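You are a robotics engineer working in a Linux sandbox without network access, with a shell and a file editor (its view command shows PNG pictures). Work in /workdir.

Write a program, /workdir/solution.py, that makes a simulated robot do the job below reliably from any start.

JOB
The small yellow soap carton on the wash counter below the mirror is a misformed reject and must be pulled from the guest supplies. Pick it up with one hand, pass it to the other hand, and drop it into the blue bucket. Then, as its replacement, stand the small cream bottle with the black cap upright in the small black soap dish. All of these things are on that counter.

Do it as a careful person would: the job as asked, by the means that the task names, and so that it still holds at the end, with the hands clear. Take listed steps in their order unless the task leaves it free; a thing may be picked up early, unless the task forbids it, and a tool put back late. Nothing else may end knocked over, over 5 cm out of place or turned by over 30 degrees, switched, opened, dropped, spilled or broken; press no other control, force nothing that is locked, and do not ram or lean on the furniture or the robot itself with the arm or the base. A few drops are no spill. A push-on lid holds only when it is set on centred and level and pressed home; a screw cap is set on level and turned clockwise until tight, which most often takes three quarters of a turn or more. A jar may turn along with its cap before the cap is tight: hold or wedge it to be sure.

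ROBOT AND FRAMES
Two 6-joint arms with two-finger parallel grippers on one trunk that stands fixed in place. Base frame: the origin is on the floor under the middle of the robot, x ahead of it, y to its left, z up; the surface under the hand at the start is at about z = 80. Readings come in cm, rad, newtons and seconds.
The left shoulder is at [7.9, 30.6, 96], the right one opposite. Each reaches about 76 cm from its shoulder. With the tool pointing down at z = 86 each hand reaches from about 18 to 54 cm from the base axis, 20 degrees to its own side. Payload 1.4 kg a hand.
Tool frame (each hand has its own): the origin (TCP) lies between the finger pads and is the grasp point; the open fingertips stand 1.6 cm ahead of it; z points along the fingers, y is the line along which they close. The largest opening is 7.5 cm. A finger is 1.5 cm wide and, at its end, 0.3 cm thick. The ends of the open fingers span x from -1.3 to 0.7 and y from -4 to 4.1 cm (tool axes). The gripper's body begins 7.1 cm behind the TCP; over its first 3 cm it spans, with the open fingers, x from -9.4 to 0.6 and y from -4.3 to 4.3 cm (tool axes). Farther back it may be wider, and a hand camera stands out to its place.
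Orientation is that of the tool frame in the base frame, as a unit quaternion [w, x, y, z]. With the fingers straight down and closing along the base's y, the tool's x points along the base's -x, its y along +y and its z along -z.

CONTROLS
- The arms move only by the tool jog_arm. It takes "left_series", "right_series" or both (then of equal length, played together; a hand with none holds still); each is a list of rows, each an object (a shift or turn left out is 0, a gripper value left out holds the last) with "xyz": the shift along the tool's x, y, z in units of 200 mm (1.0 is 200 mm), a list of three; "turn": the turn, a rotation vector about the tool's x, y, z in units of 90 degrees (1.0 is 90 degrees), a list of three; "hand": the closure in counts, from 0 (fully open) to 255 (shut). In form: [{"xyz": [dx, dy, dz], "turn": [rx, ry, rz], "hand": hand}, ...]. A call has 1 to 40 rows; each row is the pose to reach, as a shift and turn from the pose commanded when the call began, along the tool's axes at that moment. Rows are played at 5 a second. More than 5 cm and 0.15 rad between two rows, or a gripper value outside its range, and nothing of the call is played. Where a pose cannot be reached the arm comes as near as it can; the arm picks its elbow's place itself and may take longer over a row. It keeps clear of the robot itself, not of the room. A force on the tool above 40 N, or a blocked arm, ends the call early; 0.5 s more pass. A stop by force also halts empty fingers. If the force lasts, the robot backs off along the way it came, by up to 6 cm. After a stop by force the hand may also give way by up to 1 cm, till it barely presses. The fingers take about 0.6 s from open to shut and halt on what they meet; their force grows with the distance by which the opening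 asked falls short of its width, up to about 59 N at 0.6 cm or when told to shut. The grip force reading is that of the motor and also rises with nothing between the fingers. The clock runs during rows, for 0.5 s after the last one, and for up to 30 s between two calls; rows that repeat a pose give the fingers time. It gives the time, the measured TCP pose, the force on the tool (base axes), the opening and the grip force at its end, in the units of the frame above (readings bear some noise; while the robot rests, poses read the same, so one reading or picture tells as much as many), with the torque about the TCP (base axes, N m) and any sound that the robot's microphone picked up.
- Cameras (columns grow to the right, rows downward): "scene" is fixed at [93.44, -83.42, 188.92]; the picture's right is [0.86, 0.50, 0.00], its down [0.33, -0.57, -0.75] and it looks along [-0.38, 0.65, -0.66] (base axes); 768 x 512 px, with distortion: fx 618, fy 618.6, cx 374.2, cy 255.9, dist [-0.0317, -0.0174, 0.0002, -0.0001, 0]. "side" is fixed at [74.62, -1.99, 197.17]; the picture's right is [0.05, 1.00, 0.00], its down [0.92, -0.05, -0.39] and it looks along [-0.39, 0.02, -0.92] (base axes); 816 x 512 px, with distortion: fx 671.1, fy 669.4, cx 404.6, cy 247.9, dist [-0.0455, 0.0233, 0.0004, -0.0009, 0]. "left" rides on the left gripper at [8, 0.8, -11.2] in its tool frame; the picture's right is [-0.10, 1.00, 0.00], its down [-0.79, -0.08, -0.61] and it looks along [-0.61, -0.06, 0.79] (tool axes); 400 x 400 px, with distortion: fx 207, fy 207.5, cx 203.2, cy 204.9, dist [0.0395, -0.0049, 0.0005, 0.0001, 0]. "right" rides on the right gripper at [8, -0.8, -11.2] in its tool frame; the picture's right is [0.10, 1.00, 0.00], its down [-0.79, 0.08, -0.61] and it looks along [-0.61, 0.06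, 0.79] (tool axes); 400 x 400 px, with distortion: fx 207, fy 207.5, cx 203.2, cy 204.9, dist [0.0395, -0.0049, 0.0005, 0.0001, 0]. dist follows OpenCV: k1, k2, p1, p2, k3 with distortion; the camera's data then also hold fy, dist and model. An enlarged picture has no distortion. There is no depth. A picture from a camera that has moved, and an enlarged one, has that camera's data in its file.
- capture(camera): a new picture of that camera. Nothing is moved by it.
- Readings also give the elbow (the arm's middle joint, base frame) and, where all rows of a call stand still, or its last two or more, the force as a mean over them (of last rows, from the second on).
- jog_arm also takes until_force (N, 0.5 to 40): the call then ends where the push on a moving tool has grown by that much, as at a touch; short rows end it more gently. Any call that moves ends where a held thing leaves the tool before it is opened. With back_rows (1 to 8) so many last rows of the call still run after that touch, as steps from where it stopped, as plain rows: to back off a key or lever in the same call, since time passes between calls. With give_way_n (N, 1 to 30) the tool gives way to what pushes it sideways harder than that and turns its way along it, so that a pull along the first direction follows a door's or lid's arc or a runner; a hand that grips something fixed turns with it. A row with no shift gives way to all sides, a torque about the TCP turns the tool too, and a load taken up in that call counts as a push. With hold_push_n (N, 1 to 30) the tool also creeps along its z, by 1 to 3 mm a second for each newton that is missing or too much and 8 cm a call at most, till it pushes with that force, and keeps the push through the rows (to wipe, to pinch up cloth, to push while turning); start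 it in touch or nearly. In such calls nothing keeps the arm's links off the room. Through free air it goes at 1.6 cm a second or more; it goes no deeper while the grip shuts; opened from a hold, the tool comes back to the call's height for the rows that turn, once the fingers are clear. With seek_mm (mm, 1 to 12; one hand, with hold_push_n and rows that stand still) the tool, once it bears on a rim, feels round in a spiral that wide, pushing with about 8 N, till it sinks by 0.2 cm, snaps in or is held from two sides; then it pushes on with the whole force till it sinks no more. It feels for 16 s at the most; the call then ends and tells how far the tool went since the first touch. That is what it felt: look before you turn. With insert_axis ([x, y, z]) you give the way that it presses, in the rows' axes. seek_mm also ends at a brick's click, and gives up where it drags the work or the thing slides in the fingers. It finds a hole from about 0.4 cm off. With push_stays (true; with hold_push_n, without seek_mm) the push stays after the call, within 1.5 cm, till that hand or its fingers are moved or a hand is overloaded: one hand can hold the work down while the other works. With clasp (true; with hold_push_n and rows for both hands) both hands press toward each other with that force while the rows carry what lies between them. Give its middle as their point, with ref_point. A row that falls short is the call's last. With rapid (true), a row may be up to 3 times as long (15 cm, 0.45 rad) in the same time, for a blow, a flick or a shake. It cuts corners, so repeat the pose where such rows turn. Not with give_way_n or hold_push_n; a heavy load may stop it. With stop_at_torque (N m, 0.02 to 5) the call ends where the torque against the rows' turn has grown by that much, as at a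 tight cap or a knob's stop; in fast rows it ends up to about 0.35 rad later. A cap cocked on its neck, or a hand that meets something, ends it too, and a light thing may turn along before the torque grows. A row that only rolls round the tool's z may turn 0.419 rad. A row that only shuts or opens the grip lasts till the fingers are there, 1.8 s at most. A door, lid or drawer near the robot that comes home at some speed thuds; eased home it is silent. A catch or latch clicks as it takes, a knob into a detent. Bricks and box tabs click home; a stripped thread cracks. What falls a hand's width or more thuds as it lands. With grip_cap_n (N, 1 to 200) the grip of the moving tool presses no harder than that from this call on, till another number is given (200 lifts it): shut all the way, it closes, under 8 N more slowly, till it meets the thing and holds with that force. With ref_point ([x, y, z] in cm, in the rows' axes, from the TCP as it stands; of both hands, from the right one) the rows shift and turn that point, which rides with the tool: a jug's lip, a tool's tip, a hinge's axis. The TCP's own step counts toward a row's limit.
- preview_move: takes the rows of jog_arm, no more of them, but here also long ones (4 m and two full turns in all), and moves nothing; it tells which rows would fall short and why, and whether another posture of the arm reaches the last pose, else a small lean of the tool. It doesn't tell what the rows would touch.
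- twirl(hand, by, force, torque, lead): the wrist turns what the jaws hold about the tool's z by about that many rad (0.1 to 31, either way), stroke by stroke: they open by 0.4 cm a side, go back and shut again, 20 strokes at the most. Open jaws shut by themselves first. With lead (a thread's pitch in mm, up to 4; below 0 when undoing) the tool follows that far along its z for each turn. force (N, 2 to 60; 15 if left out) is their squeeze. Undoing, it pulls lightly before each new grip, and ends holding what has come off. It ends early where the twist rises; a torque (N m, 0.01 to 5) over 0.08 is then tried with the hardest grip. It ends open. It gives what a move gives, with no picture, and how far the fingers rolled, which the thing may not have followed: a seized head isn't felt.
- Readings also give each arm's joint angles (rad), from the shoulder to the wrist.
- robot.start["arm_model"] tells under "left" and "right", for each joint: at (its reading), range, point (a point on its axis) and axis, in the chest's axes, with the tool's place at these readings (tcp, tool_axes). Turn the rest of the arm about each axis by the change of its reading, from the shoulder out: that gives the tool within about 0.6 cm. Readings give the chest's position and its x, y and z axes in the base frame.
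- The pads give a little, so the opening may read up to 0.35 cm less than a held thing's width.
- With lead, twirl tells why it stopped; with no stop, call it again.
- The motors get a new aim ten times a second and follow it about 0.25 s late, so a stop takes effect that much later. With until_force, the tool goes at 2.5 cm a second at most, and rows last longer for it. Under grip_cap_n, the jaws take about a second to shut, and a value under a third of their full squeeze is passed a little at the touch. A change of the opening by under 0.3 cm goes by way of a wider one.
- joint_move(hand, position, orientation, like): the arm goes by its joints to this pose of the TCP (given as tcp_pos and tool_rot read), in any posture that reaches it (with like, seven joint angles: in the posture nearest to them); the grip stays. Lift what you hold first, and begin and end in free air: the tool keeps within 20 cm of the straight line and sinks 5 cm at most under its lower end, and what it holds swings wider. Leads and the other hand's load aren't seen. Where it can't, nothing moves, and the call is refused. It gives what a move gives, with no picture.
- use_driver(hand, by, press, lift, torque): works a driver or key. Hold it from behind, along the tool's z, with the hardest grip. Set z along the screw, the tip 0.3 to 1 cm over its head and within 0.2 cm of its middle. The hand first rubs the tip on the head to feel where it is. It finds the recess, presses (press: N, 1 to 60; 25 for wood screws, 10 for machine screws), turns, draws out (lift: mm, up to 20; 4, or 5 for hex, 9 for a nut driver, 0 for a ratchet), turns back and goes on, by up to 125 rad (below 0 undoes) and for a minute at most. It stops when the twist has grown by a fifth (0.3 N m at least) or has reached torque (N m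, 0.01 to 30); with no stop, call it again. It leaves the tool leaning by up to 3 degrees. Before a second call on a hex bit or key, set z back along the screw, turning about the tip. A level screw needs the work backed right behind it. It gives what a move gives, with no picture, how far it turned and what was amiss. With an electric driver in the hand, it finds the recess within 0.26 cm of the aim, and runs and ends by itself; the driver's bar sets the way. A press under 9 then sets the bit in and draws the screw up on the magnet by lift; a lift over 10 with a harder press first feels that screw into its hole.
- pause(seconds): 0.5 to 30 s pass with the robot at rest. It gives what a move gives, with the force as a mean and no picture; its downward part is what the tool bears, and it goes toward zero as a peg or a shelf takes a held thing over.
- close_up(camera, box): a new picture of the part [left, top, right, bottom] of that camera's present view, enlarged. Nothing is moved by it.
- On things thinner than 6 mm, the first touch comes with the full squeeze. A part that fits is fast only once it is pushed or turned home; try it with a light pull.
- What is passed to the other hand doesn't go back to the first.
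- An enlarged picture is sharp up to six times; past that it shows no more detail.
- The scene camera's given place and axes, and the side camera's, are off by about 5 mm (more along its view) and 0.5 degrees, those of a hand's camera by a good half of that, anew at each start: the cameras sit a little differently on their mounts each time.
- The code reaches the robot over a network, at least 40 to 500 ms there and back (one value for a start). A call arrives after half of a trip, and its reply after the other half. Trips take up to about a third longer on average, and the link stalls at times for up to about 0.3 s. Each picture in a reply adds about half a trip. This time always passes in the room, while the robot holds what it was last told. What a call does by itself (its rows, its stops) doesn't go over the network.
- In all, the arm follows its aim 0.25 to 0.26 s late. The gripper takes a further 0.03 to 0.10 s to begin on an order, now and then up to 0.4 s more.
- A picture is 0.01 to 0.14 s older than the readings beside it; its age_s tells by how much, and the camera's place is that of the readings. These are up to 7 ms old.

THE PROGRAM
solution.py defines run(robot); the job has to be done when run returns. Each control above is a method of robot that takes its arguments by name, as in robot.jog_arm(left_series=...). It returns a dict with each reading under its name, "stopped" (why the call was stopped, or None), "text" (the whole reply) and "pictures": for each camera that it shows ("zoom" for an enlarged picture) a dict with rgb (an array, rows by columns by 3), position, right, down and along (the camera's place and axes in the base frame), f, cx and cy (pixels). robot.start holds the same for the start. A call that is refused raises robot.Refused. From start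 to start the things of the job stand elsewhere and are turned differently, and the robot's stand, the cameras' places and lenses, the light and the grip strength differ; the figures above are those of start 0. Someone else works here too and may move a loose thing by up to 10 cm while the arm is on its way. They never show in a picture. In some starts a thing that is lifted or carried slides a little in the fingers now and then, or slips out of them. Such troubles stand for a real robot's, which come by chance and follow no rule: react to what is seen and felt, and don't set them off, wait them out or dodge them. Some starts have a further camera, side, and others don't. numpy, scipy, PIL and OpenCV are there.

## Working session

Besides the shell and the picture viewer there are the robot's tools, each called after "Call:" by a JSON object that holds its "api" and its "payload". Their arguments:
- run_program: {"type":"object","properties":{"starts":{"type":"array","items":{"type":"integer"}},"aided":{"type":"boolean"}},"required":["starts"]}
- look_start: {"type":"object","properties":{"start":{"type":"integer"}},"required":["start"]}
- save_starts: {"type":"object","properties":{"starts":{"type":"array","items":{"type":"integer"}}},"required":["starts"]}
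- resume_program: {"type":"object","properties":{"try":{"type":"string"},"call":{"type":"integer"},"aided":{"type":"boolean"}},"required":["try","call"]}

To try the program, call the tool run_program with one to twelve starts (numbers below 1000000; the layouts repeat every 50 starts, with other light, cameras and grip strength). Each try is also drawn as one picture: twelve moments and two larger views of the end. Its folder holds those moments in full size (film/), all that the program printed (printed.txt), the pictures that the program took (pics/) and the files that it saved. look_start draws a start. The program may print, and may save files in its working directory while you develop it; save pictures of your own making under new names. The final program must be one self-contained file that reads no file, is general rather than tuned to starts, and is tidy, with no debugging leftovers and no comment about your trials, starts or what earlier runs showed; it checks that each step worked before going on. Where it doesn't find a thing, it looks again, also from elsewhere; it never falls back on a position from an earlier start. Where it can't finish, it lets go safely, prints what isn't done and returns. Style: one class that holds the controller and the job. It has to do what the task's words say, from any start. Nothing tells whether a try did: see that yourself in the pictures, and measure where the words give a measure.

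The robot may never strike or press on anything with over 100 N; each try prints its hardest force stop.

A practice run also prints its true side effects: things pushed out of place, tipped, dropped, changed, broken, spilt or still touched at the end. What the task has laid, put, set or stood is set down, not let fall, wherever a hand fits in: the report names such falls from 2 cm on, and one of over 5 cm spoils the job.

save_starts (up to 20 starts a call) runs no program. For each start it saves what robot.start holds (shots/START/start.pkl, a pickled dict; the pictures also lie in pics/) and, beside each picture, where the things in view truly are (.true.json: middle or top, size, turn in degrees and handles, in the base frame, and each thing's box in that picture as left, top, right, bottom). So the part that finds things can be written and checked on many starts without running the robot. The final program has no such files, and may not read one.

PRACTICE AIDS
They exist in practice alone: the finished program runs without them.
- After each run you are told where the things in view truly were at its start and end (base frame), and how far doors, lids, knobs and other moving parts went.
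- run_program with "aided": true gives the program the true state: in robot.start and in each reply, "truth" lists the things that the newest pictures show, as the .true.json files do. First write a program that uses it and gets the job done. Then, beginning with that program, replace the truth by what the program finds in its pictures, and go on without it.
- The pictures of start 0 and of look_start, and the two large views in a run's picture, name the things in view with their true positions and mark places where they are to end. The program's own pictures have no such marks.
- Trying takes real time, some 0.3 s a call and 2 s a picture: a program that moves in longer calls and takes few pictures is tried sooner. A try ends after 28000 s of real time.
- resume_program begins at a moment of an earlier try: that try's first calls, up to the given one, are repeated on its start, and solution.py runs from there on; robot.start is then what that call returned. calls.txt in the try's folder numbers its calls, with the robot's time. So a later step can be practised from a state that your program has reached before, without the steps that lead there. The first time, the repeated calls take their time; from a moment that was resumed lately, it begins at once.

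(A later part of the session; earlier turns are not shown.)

```bash
cd /workdir && sed -n 1,420p core.py
```

```text
"""Hand the reject soap carton over into the bucket, then stand the bottle in the soap dish.

Lengths are in cm and angles in rad. A pose is a pair (position, rotation matrix) in the base frame.
"""
import cv2
import numpy as np
from scipy.spatial.transform import Rotation

COUNTER = 80.0
WORK_AREA = np.array([[32.0, -50.0], [78.0, 38.0]])
UP = np.array([0.0, 0.0, 1.0])
SIGN = {"left": 1.0, "right": -1.0}
OTHER = {"left": "right", "right": "left"}

# The arm: yaw, shoulder, elbow, wrist pitch, wrist yaw, roll.
LIMITS = np.array([[-2.5, 2.5], [-1.53, 2.05], [-9.0, 3.05], [-1.53, 1.53], [-1.53, 1.53], [-2.05, 2.05]])
UPPER_ARM, FOREARM, FOREARM_BEND, WRIST_LINK = 26.4, 25.23, 0.2403, 7.4
WRIST_TO_TCP = np.array([4.4, 0.0, 16.62])
PLAY = np.array([0.003, 0.009, 0.005, 0.007, 0.004, 0.006])   # by how much friction holds each joint back
CAMERA_RAY = np.array([-0.58, 0.0, 0.81])                     # from a hand's camera to its fingertips
OPEN = 7.5
GRIP_FORCE = 25.0
TAKING_GAP = 4.6
TAKING_WAY = 9.5                                              # how far back the taking hand stops to look
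DISCORD = 2.5                                                 # allowance for the two arms' readings to disagree
PARK = {"left": ([24.0, 42.0, 106.0], 0.0, 0.45), "right": ([32.0, -32.0, 106.0], 0.35, 0.45)}
MEETING = np.array([51.0, -11.0, 89.0])   # low over a part of the counter that both hands reach
LOOKOUTS = [([42.0, -18.0, 104.0], 0.6, 0.45), ([28.0, -45.0, 104.0], 0.2, 0.45), ([50.0, -28.0, 104.0], 1.2, 0.5)]

# The things, each about its own middle.
CARTON = np.array([6.0, 4.2, 1.7])
DRUMS = {"bottle": (1.55, 1.55, 4.65), "dish": (5.4, 5.4, 0.8), "bucket": (10.3, 15.0, 13.3)}
DISH_FLOOR = 0.5
UPRIGHT = 2                                            # which of a thing's axes is vertical as it usually rests
FALLEN = {"carton": [1, 0], "bottle": [0]}             # and which may be after a fall

# Planes of a prepared picture.
LIGHT, WARM, GREEN, YELLOW, BLUE, DARK, BLACK, COOL, GROUND, DEPTH = range(10)


def turn(axis, angle):
    """Rotation matrices about a named axis."""
    angle = np.asarray(angle, float)
    i = "xyz".index(axis)
    j, k = (i + 1) % 3, (i + 2) % 3
    R = np.zeros(angle.shape + (3, 3))
    R[..., i, i] = 1.0
    R[..., j, j] = R[..., k, k] = np.cos(angle)
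    R[..., k, j] = np.sin(angle)
    R[..., j, k] = -R[..., k, j]
    return R


def exp(vector):
    return Rotation.from_rotvec(vector).as_matrix()


def log(R):
    return Rotation.from_matrix(R).as_rotvec()


def back(R):
    return np.swapaxes(R, -1, -2)


def rotate(R, v):
    return (R @ np.asarray(v, float)[..., None])[..., 0]


def compose(a, b):
    return a[0] + rotate(a[1], b[0]), a[1] @ b[1]


def invert(a):
    return -rotate(back(a[1]), a[0]), back(a[1])


def shifted(pose, by):
    return pose[0] + by, pose[1]


def apart(a, b):
    """The distance and the angle between two poses."""
    return np.linalg.norm(a[0] - b[0]), np.linalg.norm(log(a[1].T @ b[1]))


def grid(*axes):
    return [g.ravel() for g in np.meshgrid(*axes, indexing="ij")]


def ramp(x, low, high):
    return np.clip((x - low) / (high - low), 0.0, 1.0)


def eased(count):
    """Steps from 0 to 1 that begin and end gently."""
    t = np.linspace(0.0, 1.0, count)
    return t * t * (3 - 2 * t)


def tool_frame(heading, pitch, roll=0.0):
    """The tool leaning by pitch from straight down toward a heading."""
    return turn("z", heading) @ turn("y", np.pi - np.asarray(pitch)) @ turn("z", roll)


def bearing(v):
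    return np.arctan2(v[..., 1], v[..., 0])


def standing(name, pose):
    return (name == "bottle") & (pose[1][..., 2, 2] > 0.7)


def way_off(tool, behind):
    """The way from a grip into free air: backward from a standing bottle, else upward."""
    ahead = turn("z", bearing(tool[1][..., 2]))[..., 0]
    return np.where(np.asarray(behind)[..., None], 2.5 * UP - 8.0 * ahead, 6.5 * UP)


def shoulder(side):
    return np.array([6.0, 30.0 * SIGN[side], 96.0])


def forward(side, q):
    """The tool pose at joint angles q, and the shoulder, elbow and wrist on the way to it."""
    yaw = turn("z", q[..., 0])
    link = yaw @ turn("y", q[..., 1:4].sum(-1))
    root = shoulder(side) + 2.0 * yaw[..., 0]
    elbow = root + UPPER_ARM * (yaw @ turn("y", q[..., 1]))[..., 2]
    wrist = elbow + FOREARM * (yaw @ turn("y", q[..., 1] + q[..., 2] - FOREARM_BEND))[..., 2]
    R = link @ turn("x", q[..., 4]) @ turn("z", q[..., 5])
    return (wrist + WRIST_LINK * link[..., 2] + R @ WRIST_TO_TCP, R), (root, elbow, wrist, link)


def inverse(side, pose):
    """Joint angles for tool poses; they lie outside the limits where a pose is out of reach."""
    w = pose[0] - pose[1] @ WRIST_TO_TCP - shoulder(side)
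    yaw = bearing(w)
    M = turn("z", -yaw) @ pose[1]
    pitch = np.arctan2(M[..., 0, 2], M[..., 2, 2]) % (2 * np.pi)
    r = np.hypot(w[..., 0], w[..., 1]) - 2.0 - WRIST_LINK * np.sin(pitch)
    z = w[..., 2] - WRIST_LINK * np.cos(pitch)
    cosine = (r * r + z * z - UPPER_ARM ** 2 - FOREARM ** 2) / (2 * UPPER_ARM * FOREARM)
    bend = np.arccos(np.clip(cosine, -1, 1))
    lift = np.arctan2(r, z) - np.arctan2(FOREARM * np.sin(bend), UPPER_ARM + FOREARM * np.cos(bend))
    elbow = bend + FOREARM_BEND - np.sqrt(2 * np.maximum(cosine - 1, 0.0))
    wrist = -np.arcsin(np.clip(M[..., 1, 2], -1, 1)), np.arctan2(M[..., 1, 0], M[..., 1, 1])
    return np.stack([yaw, lift, elbow, pitch - lift - elbow, *wrist], -1)


def slack(q):
    """How far an arm is from its joints' limits and from full stretch, as a length."""
    bend = q[..., 2] - FOREARM_BEND
    return np.minimum(30.0 * np.minimum(q - LIMITS[:, 0], LIMITS[:, 1] - q).min(-1) - 1.2, 13.0 * bend * np.abs(bend) - 0.6)


def hand_balls(gap):
    """Balls (x, y, z, radius) that fill the gripper and its camera, in the tool frame."""
    balls = []
    for z, r, rear, count in ((1.3, 0.3, -0.8, 3), (0.7, 0.36, -1.3, 3), (0.0, 0.45, -1.9, 3), (-0.8, 0.58, -2.6, 3),
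                              (-1.9, 0.75, -3.5, 3), (-3.4, 1.05, -4.9, 3), (-5.6, 1.55, -9.7, 5)):
        balls += [(x, s * (gap / 2 + r - 0.1), z, r) for x in np.linspace(0.6 - r, rear + r, count) for s in (-1, 1)]
    balls += [(x, y, -8.0, 1.8) for x in (-1.0, -4.4, -7.8) for y in (-2.8, 0.0, 2.8)]
    balls += [(-4.4, 0.0, z, 3.3) for z in (-10.5, -13.5, -16.6)] + [(-8.2, 0.0, -10.0, 1.9)]
    balls += [(x, 0.0, -12.0, 1.1) for x in (0.0, 2.0, 4.0, 6.0)] + [(8.6, 0.0, -12.0, 2.0)]
    return np.array(balls)


def arm_balls(side, q, hand):
    """Middles and radii of balls that fill an arm whose hand is made of the given balls."""
    (p, R), (root, elbow, wrist, link) = forward(side, q)
    head = np.array([[-5.6, 0.0, 7.4], [-2.5, 0.0, 3.0], [0.0, 0.0, 0.0]])
    parts = [p[..., None, :] + hand[:, :3] @ back(R), wrist[..., None, :] + head @ back(link)]
    for a, b, steps in ((wrist, elbow, (0.2, 0.4, 0.6, 0.8, 1.0)), (elbow, root, (0.25, 0.5))):
        parts.append(a[..., None, :] + np.array(steps)[:, None] * (b - a)[..., None, :])
    return np.concatenate(parts, -2), np.r_[hand[:, 3], 4.0, 3.8, 4.2, [4.6] * 5, 4.2, 4.2]


def thing_balls(name, pose):
    """Balls that fill the carton or the bottle."""
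    if name == "carton":
        local = np.array([[x, y, 0.0, 1.0] for x in (-2.2, -0.7, 0.7, 2.2) for y in (-1.3, 0.0, 1.3)])
    else:
        local = np.array([[0.0, 0.0, z, 1.7] for z in np.linspace(-3.3, 3.3, 7)])
    return np.c_[pose[0] + local[:, :3] @ pose[1].T, local[:, 3]]


def between(a, b):
    """The least gap between two sets of balls, each given as middles and radii."""
    square = np.square(a[0]).sum(-1)[..., None] + np.square(b[0]).sum(-1)[..., None, :] - 2.0 * a[0] @ back(b[0])
    return (np.sqrt(np.maximum(square, 0.0)) - a[1][:, None] - b[1]).min((-1, -2))


def outside(excess):
    return np.linalg.norm(np.maximum(excess, 0.0), axis=-1) + np.minimum(excess.max(-1), 0.0)


def distance(points, name, pose):
    """Signed distance of points from a thing."""
    local = (points - pose[0]) @ pose[1]
    if name == "carton":
        return outside(np.abs(local) - CARTON / 2)
    foot, top, half = DRUMS[name]
    radius = foot + (top - foot) * ramp(local[..., 2], -half, half)
    return outside(np.stack([np.hypot(local[..., 0], local[..., 1]) - radius, np.abs(local[..., 2]) - half], -1))


def drum(foot, top, z0, z1, n=20):
    a = np.arange(n) * 2 * np.pi / n
    return np.concatenate([np.c_[r * np.cos(a), r * np.sin(a), np.full(n, z)] for r, z in ((foot, z0), (top, z1))])


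def finger_tip(sign):
    y = OPEN / 2
    return np.array([[x, sign * (y + t), z] for z, front, rear, thick in ((1.12, 0.47, -0.58, 0.3), (-1.98, 0.52, -3.23, 1.2))
                     for x in (front, rear) for t in (0.0, thick)])


# Convex parts of each thing: corners, the plane that is higher inside than outside (None: any edge), and weight.
PARTS = {
    "carton": [(np.array(grid(*[(-0.5, 0.5)] * 3)).T * CARTON, YELLOW, 1.0)],
    "dish": [(drum(4.5, 5.35, -0.8, 0.7, 32), DARK, 0.55), (drum(5.35, 5.35, 0.55, 0.75, 32), None, 0.45)],
    "bucket": [(drum(9.3, 13.4, -13.3, 13.1, 32), BLUE, 1.0)],
    "bottle": [(drum(1.17, 1.17, 3.2, 4.62), BLACK, 0.48), (drum(1.55, 1.55, -3.52, 1.03), None, 0.27),
               (drum(1.5, 1.55, -4.55, 1.03), None, 0.17), (drum(1.35, 1.35, -4.4, -3.55), COOL, 0.08)],
    "bottle from above": [(drum(1.4, 1.2, 1.0, 4.65), DARK, 0.6), (drum(1.48, 1.48, -4.55, 1.1), None, 0.3),
                          (drum(1.4, 1.4, -4.5, -3.5), COOL, 0.1)],
    "fingers": [(finger_tip(1), None, 0.5), (finger_tip(-1), None, 0.5)],
}
BAND = {"carton": 0.55, "bottle": 0.45, "dish": 0.6, "bucket": 1.5, "fingers": 0.25}
FOOTPRINT = {"carton": 5.0, "bottle": 3.5, "dish": 7.0}
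SURE = {"carton": 0.43, "bottle": 0.3, "dish": 0.35, "bucket": 0.35, "fingers": 0.3}
PLAIN = {"carton": 0.75, "bottle": 0.5, "dish": 0.6, "bucket": 0.7}


def project(view, points):
    """Column, row and depth of points in a picture."""
    d = (points - view["position"]) @ view["axes"]
    depth = np.maximum(d[..., 2:], 0.5)
    return np.concatenate([view["centre"] + view["f"] * d[..., :2] / depth, depth], -1)


def sample(view, at):
    return cv2.remap(view["planes"], at[..., :2].astype(np.float32), None, cv2.INTER_LINEAR)


def outline(corners, count, directions):
    """Evenly spaced points on the hull of projected corners, and the outward normals there."""
    a = np.arange(directions) * 2 * np.pi / directions
    farthest = (corners[..., :2] @ np.array([np.cos(a), np.sin(a)])).argmax(1)
    hull = np.take_along_axis(corners, farthest[..., None], 1)
    edge = np.roll(hull, -1, 1) - hull
    length = np.linalg.norm(edge[..., :2], axis=-1) + 1e-6
    end = length.cumsum(1)
    at = end[:, -1:] * (np.arange(count) + 0.5) / count
    i = np.arange(len(corners))[:, None], (end[:, None, :] < at[..., None]).sum(-1)
    along = edge[i] / length[i][..., None]
    return hull[i] + along * (at - end[i] + length[i])[..., None], along[..., [1, 0, 2]] * [1, -1, 0]


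def parts(view, name, R):
    """The parts by which a thing that is turned so is known in a picture."""
    steep = name == "bottle" and R[2, 2] > 0.7 and view["position"][2] > COUNTER + 22.0
    return PARTS["bottle from above" if steep else name]


def match(view, name, poses, band, fine=True):
    """How well a picture shows a thing's outline at each of the poses, from 0 to 1."""
    total = 0.0
    for corners, plane, weight in parts(view, name, poses[1][0]):
        at, normal = outline(project(view, poses[0][:, None] + corners @ back(poses[1])), *((48, 64) if fine else (20, 16)))
        step = normal * np.maximum(band * view["f"] / at[..., 2:], 1.2)
        inner, outer = sample(view, at - step), sample(view, at + step)
        seen = np.minimum(inner[..., DEPTH], outer[..., DEPTH]) > at[..., 2] * (name != "fingers")
        if plane is None:
            rise = np.linalg.norm((inner - outer)[..., :3] * (3.0, 7.0, 12.0), axis=-1) ** 2
            rise = rise / (1.0 + rise)
        else:
            rise = inner[..., plane] - outer[..., plane]
        rise, half = rise * seen, seen.shape[1] // 2
        paired = np.minimum(rise, np.roll(rise, half, 1)).sum(1) / ((seen & np.roll(seen, half, 1)).sum(1) + 1.0)
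        share = seen.mean(1) / (0.7 * seen.mean(1) + 0.3)
        total = total + weight * share * (0.5 * rise.sum(1) / (seen.sum(1) + 1.0) + 0.5 * paired)
    return total


def grounded(view, name, places):
    """How surely there is counter around each of the places, from 0 to 1."""
    if name not in FOOTPRINT:
        return np.ones(len(places))
    ring = drum(FOOTPRINT[name], FOOTPRINT[name] + 1.5, COUNTER, COUNTER, 10)
    at = project(view, places[:, None] * [1, 1, 0] + ring)
    around = sample(view, at)
    seen = around[..., DEPTH] > at[..., 2]
    return ramp((around[..., GROUND] * seen).sum(1) / (seen.sum(1) + 1.0), 0.15, 0.5)


def silhouette(view, points, shape):
    """The pixels within the hull of some points."""
    hull = cv2.convexHull(project(view, points)[:, :2].astype(np.int32))
    return cv2.fillConvexPoly(np.zeros(shape, np.uint8), hull, 1) > 0


def colours(rgb):
    """Lightness, warmth and greenness, on a scale on which shade changes only the first."""
    r, g, b = np.moveaxis(np.log(cv2.GaussianBlur(rgb.astype(np.float32), (0, 0), 0.9) + 10.0), -1, 0)
    return np.dstack([(r + g + b) / 3, r - b, g - 0.7 * r - 0.3 * b])


def counter_tone(view, colour):
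    """The counter's own colour in a picture, and whether enough of the counter is in view to tell."""
    v, u = grid(np.arange(0, colour.shape[0], 6), np.arange(0, colour.shape[1], 6))
    rays = np.c_[(np.c_[u, v] - view["centre"]) / view["f"], np.ones(len(u))] @ view["axes"].T
    hits = view["position"] + rays * ((COUNTER - view["position"][2]) / np.minimum(rays[:, 2:], -1e-6))
    on_counter = (np.abs(hits[:, 0] - 60.0) < 18.0) & (np.abs(hits[:, 1]) < 52.0)
    enough = on_counter.sum() > 300
    samples = colour[v, u][on_counter | ~enough]
    samples = samples[samples[:, LIGHT] >= np.percentile(samples[:, LIGHT], 25)]
    return np.median(samples[samples[:, WARM] >= np.percentile(samples[:, WARM], 50)], 0), enough


def cues(colour):
    """The planes by which the things are told from the counter, from colours relative to the counter's."""
    light, warm, green = np.moveaxis(colour, -1, 0)
    blue = ramp(-warm, 0.5, 0.75)
    not_red = ramp(green, -0.1, -0.05)
    yellow = ramp(green, 0.02, 0.07) * ramp(warm, -0.35, -0.2) * ramp(light, -1.1, -0.8)
    dark = ramp(-light - 2.0 * warm, 0.4, 1.2) * (1.0 - blue) * not_red
    black = ramp(-light, 0.45, 1.35) * (1.0 - blue)
    cool = ramp(2.0 * green - warm, 0.08, 0.35) * (1.0 - blue) * ramp(-light, -0.2, 0.1)
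    ground = ramp(warm, -0.28, -0.14) * ramp(light, -1.0, -0.7) * not_red
    return [light, warm, green, yellow, blue, dark, black, cool, ground]


def counter_edge(view):
    """How far ahead the counter begins."""
    steps = np.arange(26.0, 56.0, 0.5)
    x, y = grid(steps, np.arange(-46.0, 0.0, 2.0))
    at = project(view, np.c_[x, y, 0 * x + COUNTER]).reshape(len(steps), -1, 3)
    there = sample(view, at)
    seen = there[..., DEPTH] > at[..., 2]
    ground = (there[..., GROUND] * seen).sum(1) / (seen.sum(1) + 1e-6)
    return steps[np.convolve(ground, np.repeat([1.0, -1.0], 8), "valid").argmax() + 6]


def rests(name, up):
    """The height and the orientations in which a thing rests on the counter with that axis of it vertical."""
    face = (turn("y", np.pi / 2), turn("x", np.pi / 2), np.eye(3))[up]
    if name == "carton":
        return COUNTER + CARTON[up] / 2, turn("z", np.arange(8) * np.pi / 8) @ face
    return COUNTER + DRUMS[name][up], turn("z", np.arange(1 if up == UPRIGHT else 20) * np.pi / 10) @ face


def vertical(pose):
    return np.abs(pose[1][2]).argmax()


def scan(view, name, area, up):
    """The few poses on the counter at which a thing's outline matches best; a low hand misjudges their height."""
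    height, turns = rests(name, up)
    low = view["position"][2] < COUNTER + 20.0
    heights = height + (np.arange(-1.4, 3.6, 0.7) if low else np.zeros(1))
    x, y, z, k = grid(*(np.arange(*ends, 1.3 * BAND[name]) for ends in area.T), heights, np.arange(len(turns)))
    P, R = np.c_[x, y, z], turns[k]
    corners, plane, _ = parts(view, name, R[0])[0]
    likely = np.pad(cv2.dilate(view["planes"][..., plane], np.ones((9, 9))) > 0.3, 1)
    u, v = np.clip(project(view, P + R @ corners.mean(0))[:, :2] + 1, 0, np.array(likely.shape[::-1]) - 1).astype(int).T
    P, R = P[likely[v, u]], R[likely[v, u]]
    score = np.zeros(len(P))
    for i in range(0, len(P), 5000):
        part = slice(i, i + 5000)
        score[part] = match(view, name, (P[part], R[part]), BAND[name], False) * grounded(view, name, P[part])
    found = []
    while len(found) < 3 and len(P) and score.max() > 0.08:
        i = score.argmax()
        found.append((P[i], R[i]))
        score[np.linalg.norm(P[:, :2] - P[i, :2], axis=1) < 7 * BAND[name]] = 0.0
    return found


def consensus(matches):
    """The pose on which the matches of several pictures agree best, and how strongly they support it."""
    best = 0.0, None
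    for score, _, pose in (result for found in matches for result in found):
        near = [[(s, other[0]) for s, _, other in found if apart(pose, other)[0] < 3.0 and vertical(pose) == vertical(other)]
                for found in matches]
        scores, places = zip(*(some[0] for some in near if some))
        weights = np.maximum(np.array(scores) - 0.2, 1e-6)
        support = score + 0.6 * (weights.sum() - weights.max())
        if support > best[0]:
            best = support, (np.r_[np.average(places, 0, weights)[:2], pose[0][2]], pose[1])
    return best


def nearest_twin(pose, model):
    """Of the poses in which the carton looks the same, the one nearest to the model."""
    twins = [pose[1] * signs for signs in ((1, 1, 1), (1, -1, -1), (-1, 1, -1), (-1, -1, 1))]
    return pose[0], max(twins, key=lambda R: np.trace(R.T @ model[1]))


class Job:
    """The controller of both arms, and the job that they do. A step that fails raises RuntimeError."""

    def __init__(self, robot):
        self.robot = robot
        self.rng = np.random.default_rng(0)
        self.cameras = robot.start["pictures"]
        self.fixed = [camera for camera in self.cameras if camera not in SIGN]
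        self.pose, self.gap = {}, {}
        self.mount = {side: np.zeros(3) for side in SIGN}   # where each hand camera truly sits, from its given place
        self.tone = {}                                      # by camera: the counter's colour
        self.things = {}                                    # poses of the things on the counter
        self.held = {}                                      # by hand: a thing's name and its pose in the tool frame
        self.width = {}                                     # by hand: the opening at which it holds that thing
        self.lost = set()                                   # things that are not where they were
        self.edge = WORK_AREA[0, 0]                         # where the counter begins
        self.drag = {side: np.zeros(6) for side in SIGN}    # by how much each joint's command leads it
        self.way_out = {}                                   # by hand: the place to back off to from close work
        self.heard = ""
        self.ready = self.passed = self.discarded = self.placed = False
```

```bash
cd /workdir && sed -n 420,830p core.py
```

```text
        self.ready = self.passed = self.discarded = self.placed = False
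        self.read(robot.start)

    def read(self, reply):
        for side in SIGN:
            w, x, y, z = reply[side + "_tool_rot"]
            self.pose[side] = np.array(reply[side + "_tcp_pos"]), Rotation.from_quat([x, y, z, w]).as_matrix()
            self.gap[side] = reply[side + "_gripper_width"]
        self.heard += str(reply.get("heard", ""))

    # ---- seeing ----

    def lens(self, camera, picture):
        position = np.array(picture["position"])
        if camera in SIGN:
            position = position + self.pose[camera][1] @ self.mount[camera]
        return {"camera": camera, "position": position, "f": picture["f"], "centre": np.array([picture["cx"], picture["cy"]]),
                "axes": np.array([picture["right"], picture["down"], picture["along"]]).T}

    def picture(self, camera):
        """An undistorted picture: a hand camera's whole view, or the work area from a fixed camera."""
        height, width = self.cameras[camera]["rgb"].shape[:2]
        box = [0, 0, width, height]
        if camera in self.fixed:
            corners = np.array(grid(WORK_AREA[:, 0], WORK_AREA[:, 1], (COUNTER, COUNTER + 15.0))).T
            at = project(self.lens(camera, self.cameras[camera]), corners)
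            box = np.clip(np.r_[at.min(0)[:2], at.max(0)[:2]], 0, [width, height] * 2).astype(int).tolist()
        return self.robot.close_up(camera=camera, box=box)["pictures"]["zoom"]

    def view(self, camera, picture, sought, astray=0.0):
        """A picture prepared for matching, with the depth of whatever may hide the thing sought.

        The other arm is taken to be astray by so much from where it is read.
        """
        view = self.lens(camera, picture)
        colour = colours(picture["rgb"])
        tone, enough = counter_tone(view, colour)
        if camera not in self.tone or enough and tone[WARM] > self.tone[camera][WARM] - 0.08:
            self.tone[camera] = tone
        planes = cues(colour - self.tone[camera])
        if camera in SIGN:
            planes[YELLOW] = cv2.morphologyEx(planes[YELLOW], cv2.MORPH_CLOSE, np.ones((15, 5)))
        balls = []
        for side in SIGN:
            hand = self.hand(side, self.gap[side], [sought])
            if side == camera:
                balls.append(np.c_[self.pose[side][0] + hand[:, :3] @ self.pose[side][1].T, hand[:, 3] + 0.1])
            else:
                middles, radii = arm_balls(side, inverse(side, self.pose[side]), hand)
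                balls.append(np.c_[middles + astray, radii + (0.3 if camera in SIGN else 1.0)])
        if camera in SIGN and sought != "bottle" and "bottle" in self.things:
            balls.append(thing_balls("bottle", self.things["bottle"]))
        balls = np.concatenate(balls)
        at = project(view, balls[:, :3])
        depth = np.full(colour.shape[:2], 1000.0, np.float32)
        for i in np.argsort(-at[:, 2]):
            if at[i, 2] > balls[i, 3] + 0.5:
                cv2.circle(depth, at[i, :2].round().astype(int).tolist(), round(view["f"] * balls[i, 3] / at[i, 2]), at[i, 2], -1)
        if sought != "bucket" and "bucket" in self.things and camera in self.fixed:
            middle = self.things["bucket"][0]
            hidden = silhouette(view, middle + drum(9.5, 15.0, -13.3, 13.3), depth.shape)
            depth[hidden] = np.minimum(depth[hidden], project(view, middle + 6.0 * UP)[2])
        if sought != "dish" and self.over_dish(sought):
            planes[GROUND][silhouette(view, self.things["dish"][0] + drum(6.5, 6.5, -0.8, 0.8), depth.shape)] = 1.0
        view["planes"] = np.dstack(planes + [depth]).astype(np.float32)
        return view

    def fit(self, view, name, pose, spread, prior, axes=np.eye(3), pivot=None, rounds=12):
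        """Refine a pose by shifts along the axes and turns about them; returns its match and the pose.

        Turns about the first two axes swing the thing round the pivot, as a leaning hand's camera would show it,
        so the pose is returned twice: as it is seen, and without that swing.
        """
        pivot = pose[0] if pivot is None else pivot

        def poses(x):
            swing = exp(x[:, 3:] * [1, 1, 0] @ axes.T)
            spin = exp(x[:, 3:] * [0, 0, 1] @ axes.T)
            return pivot + rotate(swing, pose[0] + x[:, :3] @ axes.T - pivot), swing @ spin @ pose[1]

        mean, cov = np.zeros(6), np.diag(np.square(spread))
        for i in range(rounds):
            x = self.rng.multivariate_normal(mean, cov, 20 * rounds)
            band = BAND[name] * max(0.82 ** i, 0.25)
            merit = 60.0 * match(view, name, poses(x), band) - 0.5 * np.square(x / np.array(prior)).sum(1)
            best = x[np.argsort(-merit)[:3 * rounds]]
            cov = 0.2 * cov + 0.9 * (best - mean).T @ (best - mean) / len(best)
            mean = best.mean(0)
        P, R = poses(np.array([mean, mean * [1, 1, 1, 0, 0, 1]]))
        return match(view, name, (P[:1], R[:1]), 0.7 * BAND[name])[0], (P[0], R[0]), (P[1], R[1])

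    def refine(self, view, name, pose):
        """Fit a thing that rests on the counter near a pose."""
        band, spin = BAND[name], 0.15 * (name == "carton" or pose[1][2, 2] < 0.7)
        if view["camera"] in SIGN:
            p, R = self.pose[view["camera"]]
            score, seen, level = self.fit(view, name, pose, [band, band, 0.4, 0.025, 0.04, spin], [3.0, 3.0, 0.5, 0.025, 0.06, 1.0],
                                          turn("z", bearing(R[:, 1])), p)
        else:
            score, seen, level = self.fit(view, name, pose, [1.5 * band, 1.5 * band, 0, 0, 0, spin], [9.0] * 6, rounds=6)
        return score, seen, level

    def detect(self, view, name, reach):
        """Matches of a thing on the counter, as fit gives them, best first.

        A thing whose place is known is sought within reach of it, and any other all over the counter.
        """
        area = np.array([[self.edge - 1.0, WORK_AREA[0, 1]], [self.edge + 34.0, WORK_AREA[1, 1]]])
        found, ups, last = [], [UPRIGHT], self.things.get(name)
        if name in self.lost:
            ups += FALLEN.get(name, [])
        elif last:
            found = [self.refine(view, name, last)]
            ups = [vertical(last)] * bool(found[0][0] < PLAIN[name])
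            area = np.clip(last[0][:2] + np.array([[-reach], [reach]]), *area)
        for pose in [pose for up in ups for pose in scan(view, name, area, up)]:
            score, seen, level = self.refine(view, name, pose)
            doubt = 0.03 + 0.005 * max(apart(last, level)[0] - 12.0, 0.0) if last else 0.0
            found.append((score * grounded(view, name, seen[0][None])[0] - doubt, seen, level))
        return sorted(found, key=lambda result: -result[0])

    def survey(self, names=("bucket", "dish", "bottle", "carton"), hands=()):
        """Bring the places of the things on the counter up to date; returns the names of those seen."""
        pictures = {camera: self.picture(camera) for camera in [*self.fixed, *hands]}
        away = [name for name, _ in self.held.values()] + ["carton"] * self.discarded
        seen = set()
        for name in [name for name in names if name not in away]:
            support, pose = consensus([self.detect(self.view(camera, picture, name), name, 13.0)
                                       for camera, picture in pictures.items()])
            if support < SURE[name]:
                continue
            if name in self.things and name not in self.lost:
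                if apart(pose, self.things[name])[0] < 3.0:
                    pose = self.things[name]
                elif support < SURE[name] + 0.12:
                    continue
            self.things[name] = pose
            self.lost.discard(name)
            seen.add(name)
        return seen

    def find(self, name):
        """Whether a thing is on the counter, looking also from elsewhere if need be."""
        if name not in self.lost and name in self.survey():
            return True
        self.lost.add(name)
        if "left" not in self.held and self.ready:
            self.park("left")
        for position, heading, pitch in [PARK["right"]] + LOOKOUTS:
            pose = np.array(position), tool_frame(heading, pitch)
            if self.room("right", inverse("right", pose)) > 3.0:
                self.travel("right", pose)
                if self.survey([name], ["right"]):
                    return True
        return False

    def require(self, name):
        if not self.find(name):
            raise LookupError(f"the {name} is nowhere to be seen")

    def sight(self, side, name, reach=4.5):
        """A thing on the counter as a hand's camera sees it; moving to that pose cancels the arm's own errors."""
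        old = self.things[name]
        self.lost.discard(name)
        score, seen, level = self.detect(self.view(side, self.picture(side), name), name, reach)[0]
        if score < SURE[name]:
            self.lost.add(name)
            raise RuntimeError(f"the {side} hand does not see the {name} where it was")
        if name == "carton":
            seen, level = nearest_twin(seen, old), nearest_twin(level, old)
        self.things[name] = level
        return seen

    def track(self, side, picture, name, pose, scale=1.0):
        """The match and the pose of a thing in a hand's picture, close to a pose at which it was seen before."""
        other = OTHER[side]
        view = self.view(side, picture, name, pose[0] - self.carried(other)[0] if other in self.held else 0.0)
        spread = scale * np.repeat([0.4, 0.025], 3)
        return self.fit(view, name, pose, spread, 1.3 * spread)[:2]

    def inspect(self, side):
        """Measure how a thing lies in the hand: as it was gripped, unless it has clearly slid or swung.

        A bottle that points at the camera can't be measured.
        """
        name, grip = self.held[side]
        if name == "bottle" and abs(grip[1][:, 2] @ CAMERA_RAY) > 0.65:
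            return
        view = self.view(side, self.picture(side), name)
        tool, best, found = self.pose[side], SURE[name] - 0.08, grip
        axes = tool[1] @ turn("y", np.arctan2(grip[1][0, 2], grip[1][2, 2]))
        across, lean = (1.0, 0.03) if name == "carton" else (0.0, 0.06)
        for slide, swing, enough in ((0.25, 0.04, PLAIN[name] + 0.1), (1.2, 0.04, SURE[name]), (1.0, 0.25, 0.0)):
            spread = np.array([max(across * slide, 0.2), 0.15, slide, lean, swing, 0.03])
            score, seen, _ = self.fit(view, name, compose(tool, grip), spread, 1.25 * spread, axes, tool[0])
            if score > best + 0.08:
                best, found = score, compose(invert(tool), seen)
            if best > enough:
                break
        if name == "bottle" and apart(grip, found)[1] < 0.3:   # the picture is no judge of a small lean
            found = found[0], grip[1]
        self.held[side] = name, found

    def calibrate(self, side, earlier):
        """Find where a hand's camera sits from its open fingers, which stay dark while the background changes."""
        picture = self.picture(side)
        self.view(side, picture, "fingers")
        tone = self.tone[side]
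        view = self.view(side, dict(picture, rgb=np.maximum(picture["rgb"], earlier["rgb"])), "fingers")
        self.tone[side] = tone
        p, R = self.pose[side]
        score, seen, _ = self.fit(view, "fingers", (p, R), [0.4, 0.4, 0.4, 0, 0, 0], [1.0] * 6, R)
        if score > SURE["fingers"]:
            self.mount[side] = (p - seen[0]) @ R

    # ---- planning ----

    def hand(self, side, gap, skip=()):
        """Balls that fill a hand and what it holds."""
        if side in self.held and self.held[side][0] not in skip:
            return np.r_[hand_balls(gap), thing_balls(*self.held[side])]
        return hand_balls(gap)

    def room(self, side, q, gap=None, skip=()):
        """How much room an arm has at joint angles q, in cm; nearness to a joint's limit counts as want of room."""
        room = np.atleast_1d(slack(q))
        near = room > -3.0
        hand = self.hand(side, self.gap[side] if gap is None else gap, skip)
        middles, radii = arm_balls(side, np.atleast_2d(q)[near], hand)
        gaps = [outside(np.abs(middles - [2.0, 0.0, 88.0]) - [12.0, 40.0, 4.0]), 60.0 - middles[..., 1], 84.0 - middles[..., 0]]
        gaps += [distance(middles, name, pose) for name, pose in self.things.items() if name not in skip]
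        height = middles[..., 2] - radii - COUNTER + 1.8 * (radii < 0.6) * ("counter" in skip)
        least = np.minimum(np.min(gaps, 0) - radii, np.minimum(2.0 * height + 1.0, height + 2.0)).min(-1)
        other = OTHER[side]
        if other not in skip:
            rival = arm_balls(other, inverse(other, self.pose[other]), self.hand(other, self.gap[other]))
            least = np.minimum(least, between((middles, radii), rival) - DISCORD)
        room[near] = np.minimum(room[near], least)
        return room.reshape(q.shape[:-1])

    def search(self, merit, low, high, count=3000):
        """The point of a box at which a merit is highest, and that merit."""
        low, high = np.array(low, float), np.array(high, float)
        x = self.rng.uniform(low, high, (count, len(low)))
        for i in range(6):
            top = x[np.argsort(-merit(x))[:25]]
            noise = self.rng.normal(size=(300, len(low))) * (high - low) * 0.08 * 0.7 ** i
            x = np.r_[top, np.clip(top.repeat(12, 0) + noise, low, high)]
        value = merit(x)
        return x[value.argmax()], value.max()

    def carton_grips(self):
        """Grips on the carton, near one end so that the other stays free, and how well each is liked."""
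        p, R = self.things["carton"]
        up = vertical((p, R))
        ahead, sign, skew, pitch = grid([k for k in range(3) if k != up], (-1.0, 1.0), (-0.2, 0.0, 0.2), np.radians(np.arange(10, 56, 5)))
        u = R.T[ahead] * sign[:, None]
        wide = CARTON[3 - up - ahead] > 5.0
        behind = np.maximum(0.5 * CARTON[ahead] - 2.0, 0.0) + 0.25 * np.cos(pitch) + 0.9 * np.sin(pitch)
        height = np.maximum(1.6 * np.cos(pitch) + 0.6 * np.sin(pitch) + 0.2, CARTON[up] - 0.8) - CARTON[up] / 2
        tools = p - behind[:, None] * u + height[:, None] * UP, tool_frame(bearing(u) + skew / (1 + wide), pitch)
        return tools, -0.8 * wide - 1.5 * np.abs(pitch - 0.6) - 7.0 * np.abs(skew)

    def bottle_grips(self):
        """Grips on the bottle's body, and how well each is liked; one that lies is best gripped so that it can be stood up."""
        p, R = self.things["bottle"]
        if standing("bottle", (p, R)):
            heading, pitch = grid(np.radians(np.arange(-110, 111, 5)), np.radians(np.arange(25, 66, 2.5)))
            return (p - 0.5 * UP - 0.2 * turn("z", heading)[..., 0], tool_frame(heading, pitch)), -2.0 * np.abs(pitch - 0.75)
        pitch, roll, skew, lean = grid(np.radians(np.arange(-48, 49, 4)), (0.0, np.pi), (-0.3, 0.0, 0.3), (-0.2, 0.0, 0.2))
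        Q = turn("z", bearing(-R[:, 2]) + skew) @ turn("x", lean) @ tool_frame(0.0, pitch, roll)
        height = 1.6 * np.cos(pitch) + 0.6 * np.abs(np.sin(pitch)) + 2.2 * np.abs(lean) - 1.3
        liking = 2.5 * np.exp(-np.square((pitch - np.where(roll, 0.56, 0.77)) / 0.12)) - 6.0 * np.abs(skew) - 12.0 * np.abs(lean)
        return (p + 0.3 * R[:, 2] + np.maximum(height, 0.0)[:, None] * UP, Q), liking

    def opening(self, name):
        """How wide a hand opens for a thing: fully, but for a bottle that lies."""
        return 5.4 if name == "bottle" and name in self.things and not standing(name, self.things[name]) else OPEN

    def grip_room(self, side, name, tool, way, skip=()):
        """The least room that a hand has on its way to a grip; its fingers may touch what the thing rests on."""
        if self.over_dish(name):
            skip = (*skip, "dish")
        joints = [inverse(side, shifted(tool, k * way)) for k in (0.0, 0.5, 1.0)]
        return np.min([self.room(side, q, self.opening(name), (name, "counter", *skip)) for q in joints], 0)

    def over_dish(self, name):
        return {name, "dish"} <= set(self.things) and np.linalg.norm((self.things[name][0] - self.things["dish"][0])[:2]) < 6.5

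    def best_grip(self, side, name, skip=()):
        """The tool pose by which to take a thing from the counter, the way off it, and the room that it has."""
        tools, liking = self.carton_grips() if name == "carton" else self.bottle_grips()
        ways = way_off(tools, standing(name, self.things[name])) * np.ones((len(liking), 1))
        room = self.grip_room(side, name, tools, ways, skip)
        i = (np.minimum(room, 3.7) + 3.0 * np.minimum(room, 1.0) + 0.1 * np.minimum(room, 6.0) + liking).argmax()
        return (tools[0][i], tools[1][i]), ways[i], room[i]

    def choose(self, name):
        """Which hand is to pick up which thing, so as to get at the one named.

        A bottle that stands in the way is moved first, and the left hand fetches what the right cannot get at.
        """
        side = "left" if name == "carton" and self.passed else "right"
        room = self.best_grip(side, name, SIGN)[2]
        if room < 1.0:
            better = max(room + 0.5, 0.0)
            if self.best_grip(side, name, (*SIGN, "bottle"))[2] > better:
                return self.choose("bottle")
            if room < 0.0 < self.best_grip("left", name, SIGN)[2]:
                return "left", name
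        return side, name

    def free_spot(self, side):
        """A pose in which to leave a held thing on the counter; a bottle stands, or else lies ready to be stood up."""
        name, grip = self.held[side]
        here = compose(self.pose[side], grip)[0]
        faces = np.r_[turn("x", np.arange(4) * np.pi / 2), turn("y", [np.pi / 2, -np.pi / 2])]
        half = CARTON / 2 if name == "carton" else np.array(DRUMS[name])

        def poses(x):
            R = turn("z", x[:, 2]) @ faces[x[:, 3].astype(int)]
            return np.c_[x[:, :2], COUNTER + np.abs(R[:, 2]) @ half], R

        def merit(x):
            P, R = rest = poses(x)
            tool, stands = compose(rest, invert(grip)), standing(name, rest)
            room = np.minimum(self.grip_room(side, name, tool, way_off(tool, stands)), slack(inverse(side, shifted(tool, 3.0 * UP))))
            if name == "bottle":
                again = slack(inverse("right", (P + 6.5 * UP, tool_frame(bearing(-R[..., 2]), 0.77))))
                liking = np.where(stands, 5.0, 0.3 * np.minimum(again, 4.0) + 9.0 * R[:, 2, 2])
            else:
                liking = COUNTER - P[:, 2]
            space = np.min([distance(P, other, pose) for other, pose in self.things.items()], 0)
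            value = np.minimum(room, 3.5) + 6.0 * np.minimum(room, 0.8) + 0.3 * np.minimum(space, 15.0) + 2.0 * np.minimum(space, 5.0)
            return value + liking - 0.05 * np.linalg.norm(P - here, axis=1)

        x, _ = self.search(merit, [self.edge + 8.0, -42.0, -np.pi, 0.0], [self.edge + 21.0, -2.0, np.pi, 5.99], 8000)
        P, R = poses(x[None])
        return P[0], R[0]

    def takes(self, giver):
        """Grips in the carton's frame by which the other hand can take it across its thickness, and their merits."""
        flip, angle, x, y = grid((-0.5, 0.5), np.arange(24) / 12, np.linspace(-2.1, 2.1, 7), np.linspace(-1.2, 1.2, 5))
        P = np.c_[x, y, 0 * x]
        R = turn("z", np.pi * angle) @ turn("y", np.pi / 2) @ turn("z", np.pi * flip)
        p, Q = invert(self.held[giver][1])
        giving = np.r_[hand_balls(self.gap[giver]), hand_balls(OPEN)]
        taking = np.r_[hand_balls(TAKING_GAP), hand_balls(CARTON[2])]
        room = between((P[:, None] + taking[:, :3] @ back(R), taking[:, 3] - 0.06 * np.minimum(taking[:, 2], 0.0)),
                       (p + giving[:, :3] @ Q.T, giving[:, 3] - 0.06 * np.minimum(giving[:, 2], 0.0)))
        pad = np.array([[a, 0.0, b] for a, b in ((0.4, 1.5), (-0.6, 1.5), (0.4, 0.3), (-1.2, 0.3), (0.4, -0.9), (-1.6, -0.9))])
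        cover = ramp((CARTON / 2 - np.abs(P[:, None] + pad @ back(R)))[..., :2].min(-1), -0.3, 0.3).mean(-1)
        merit = 3.0 * np.minimum(room, 1.0) + 3.0 * cover
        keep = [i + merit[i:i + 35].argmax() for i in range(0, len(merit), 35)]
        keep = [i for i in keep if room[i] > min(0.5, room.max() - 0.1)]
        return (P[keep], R[keep]), merit[keep] - merit.max()

    def meeting(self, giver):
        """Where the hands meet: the giver's pose, and the taker's grip in the carton's frame."""
        taker, grip = OTHER[giver], self.held[giver][1]
        takes, quality = self.takes(giver)

        def poses(x):
            R = tool_frame(x[:, 3], x[:, 4], x[:, 5])
            give = x[:, :3] - R @ grip[0], R
            k = x[:, 6].astype(int)
            return give, compose(compose(give, grip), (takes[0][k], takes[1][k])), k

        def merit(x):
            give, take, k = poses(x)
            arms = [(giver, give), (taker, take), (giver, shifted(give, -6.0 * give[1][..., 2])),
                    (taker, shifted(take, -TAKING_WAY * take[1][..., 2] - 1.5 * UP))]
            joints = [inverse(side, pose) for side, pose in arms]
            room = np.min([slack(q) for q in joints], 0) - 2.5
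            good = np.argsort(-room)[:400]
            room -= 20.0
            rooms = [self.room(side, q[good], skip=SIGN) for (side, _), q in zip(arms, joints)]
            limbs = [arm_balls(side, q[good], hand_balls(0.0)[-12:]) for (side, _), q in zip(arms[:2], joints)]
            room[good] = np.min(rooms + [between(*limbs), room[good] + 20.0], 0)
            value = np.minimum(room, 4.5) + quality[k] - np.abs(x[:, :3] - MEETING) @ [0.2, 0.14, 0.2]
            for name in ("bottle", "dish"):
                if name in self.things:
                    value -= 0.25 * np.maximum(10.0 - np.linalg.norm(x[:, :2] - self.things[name][0][:2], axis=1), 0.0)
            return value

        x, value = self.search(merit, [47.0, -24.0, 86.0, -0.3, 0.3, -2.0, 0.0], [60.0, 8.0, 124.0, 2.2, 2.0, 2.0, len(quality) - 0.01], 40000)
        give, _, k = poses(x[None])
        if value < -6.0:
            raise RuntimeError("the hands cannot meet")
        return (give[0][0], give[1][0]), (takes[0][k[0]], takes[1][k[0]])

    # ---- moving ----

    def jog(self, side, rows, **options):
        """One call of the arm; checks that it ran to its end and that nothing held was lost."""
        try:
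            reply = self.robot.jog_arm(**{side + "_series": rows}, **options)
        except self.robot.Refused as refusal:
            raise RuntimeError(f"the {side} arm refused to move: {refusal}") from refusal
        self.read(reply)
        if reply["stopped"]:
            self.drag[side] = np.zeros(6)
            self.read(self.robot.pause(seconds=1.5))
        for hand, (name, _) in list(self.held.items()):
            if self.gap[hand] < self.width[hand] - 0.45:
                self.way_out[hand] = self.pose[hand][0] + way_off(self.pose[hand], name == "bottle")
                self.lose(hand)
                raise RuntimeError(f"the {name} slipped out of the {hand} hand")
        if reply["stopped"]:
            raise RuntimeError(f"the {side} arm was stopped: {reply['stopped']}")
```

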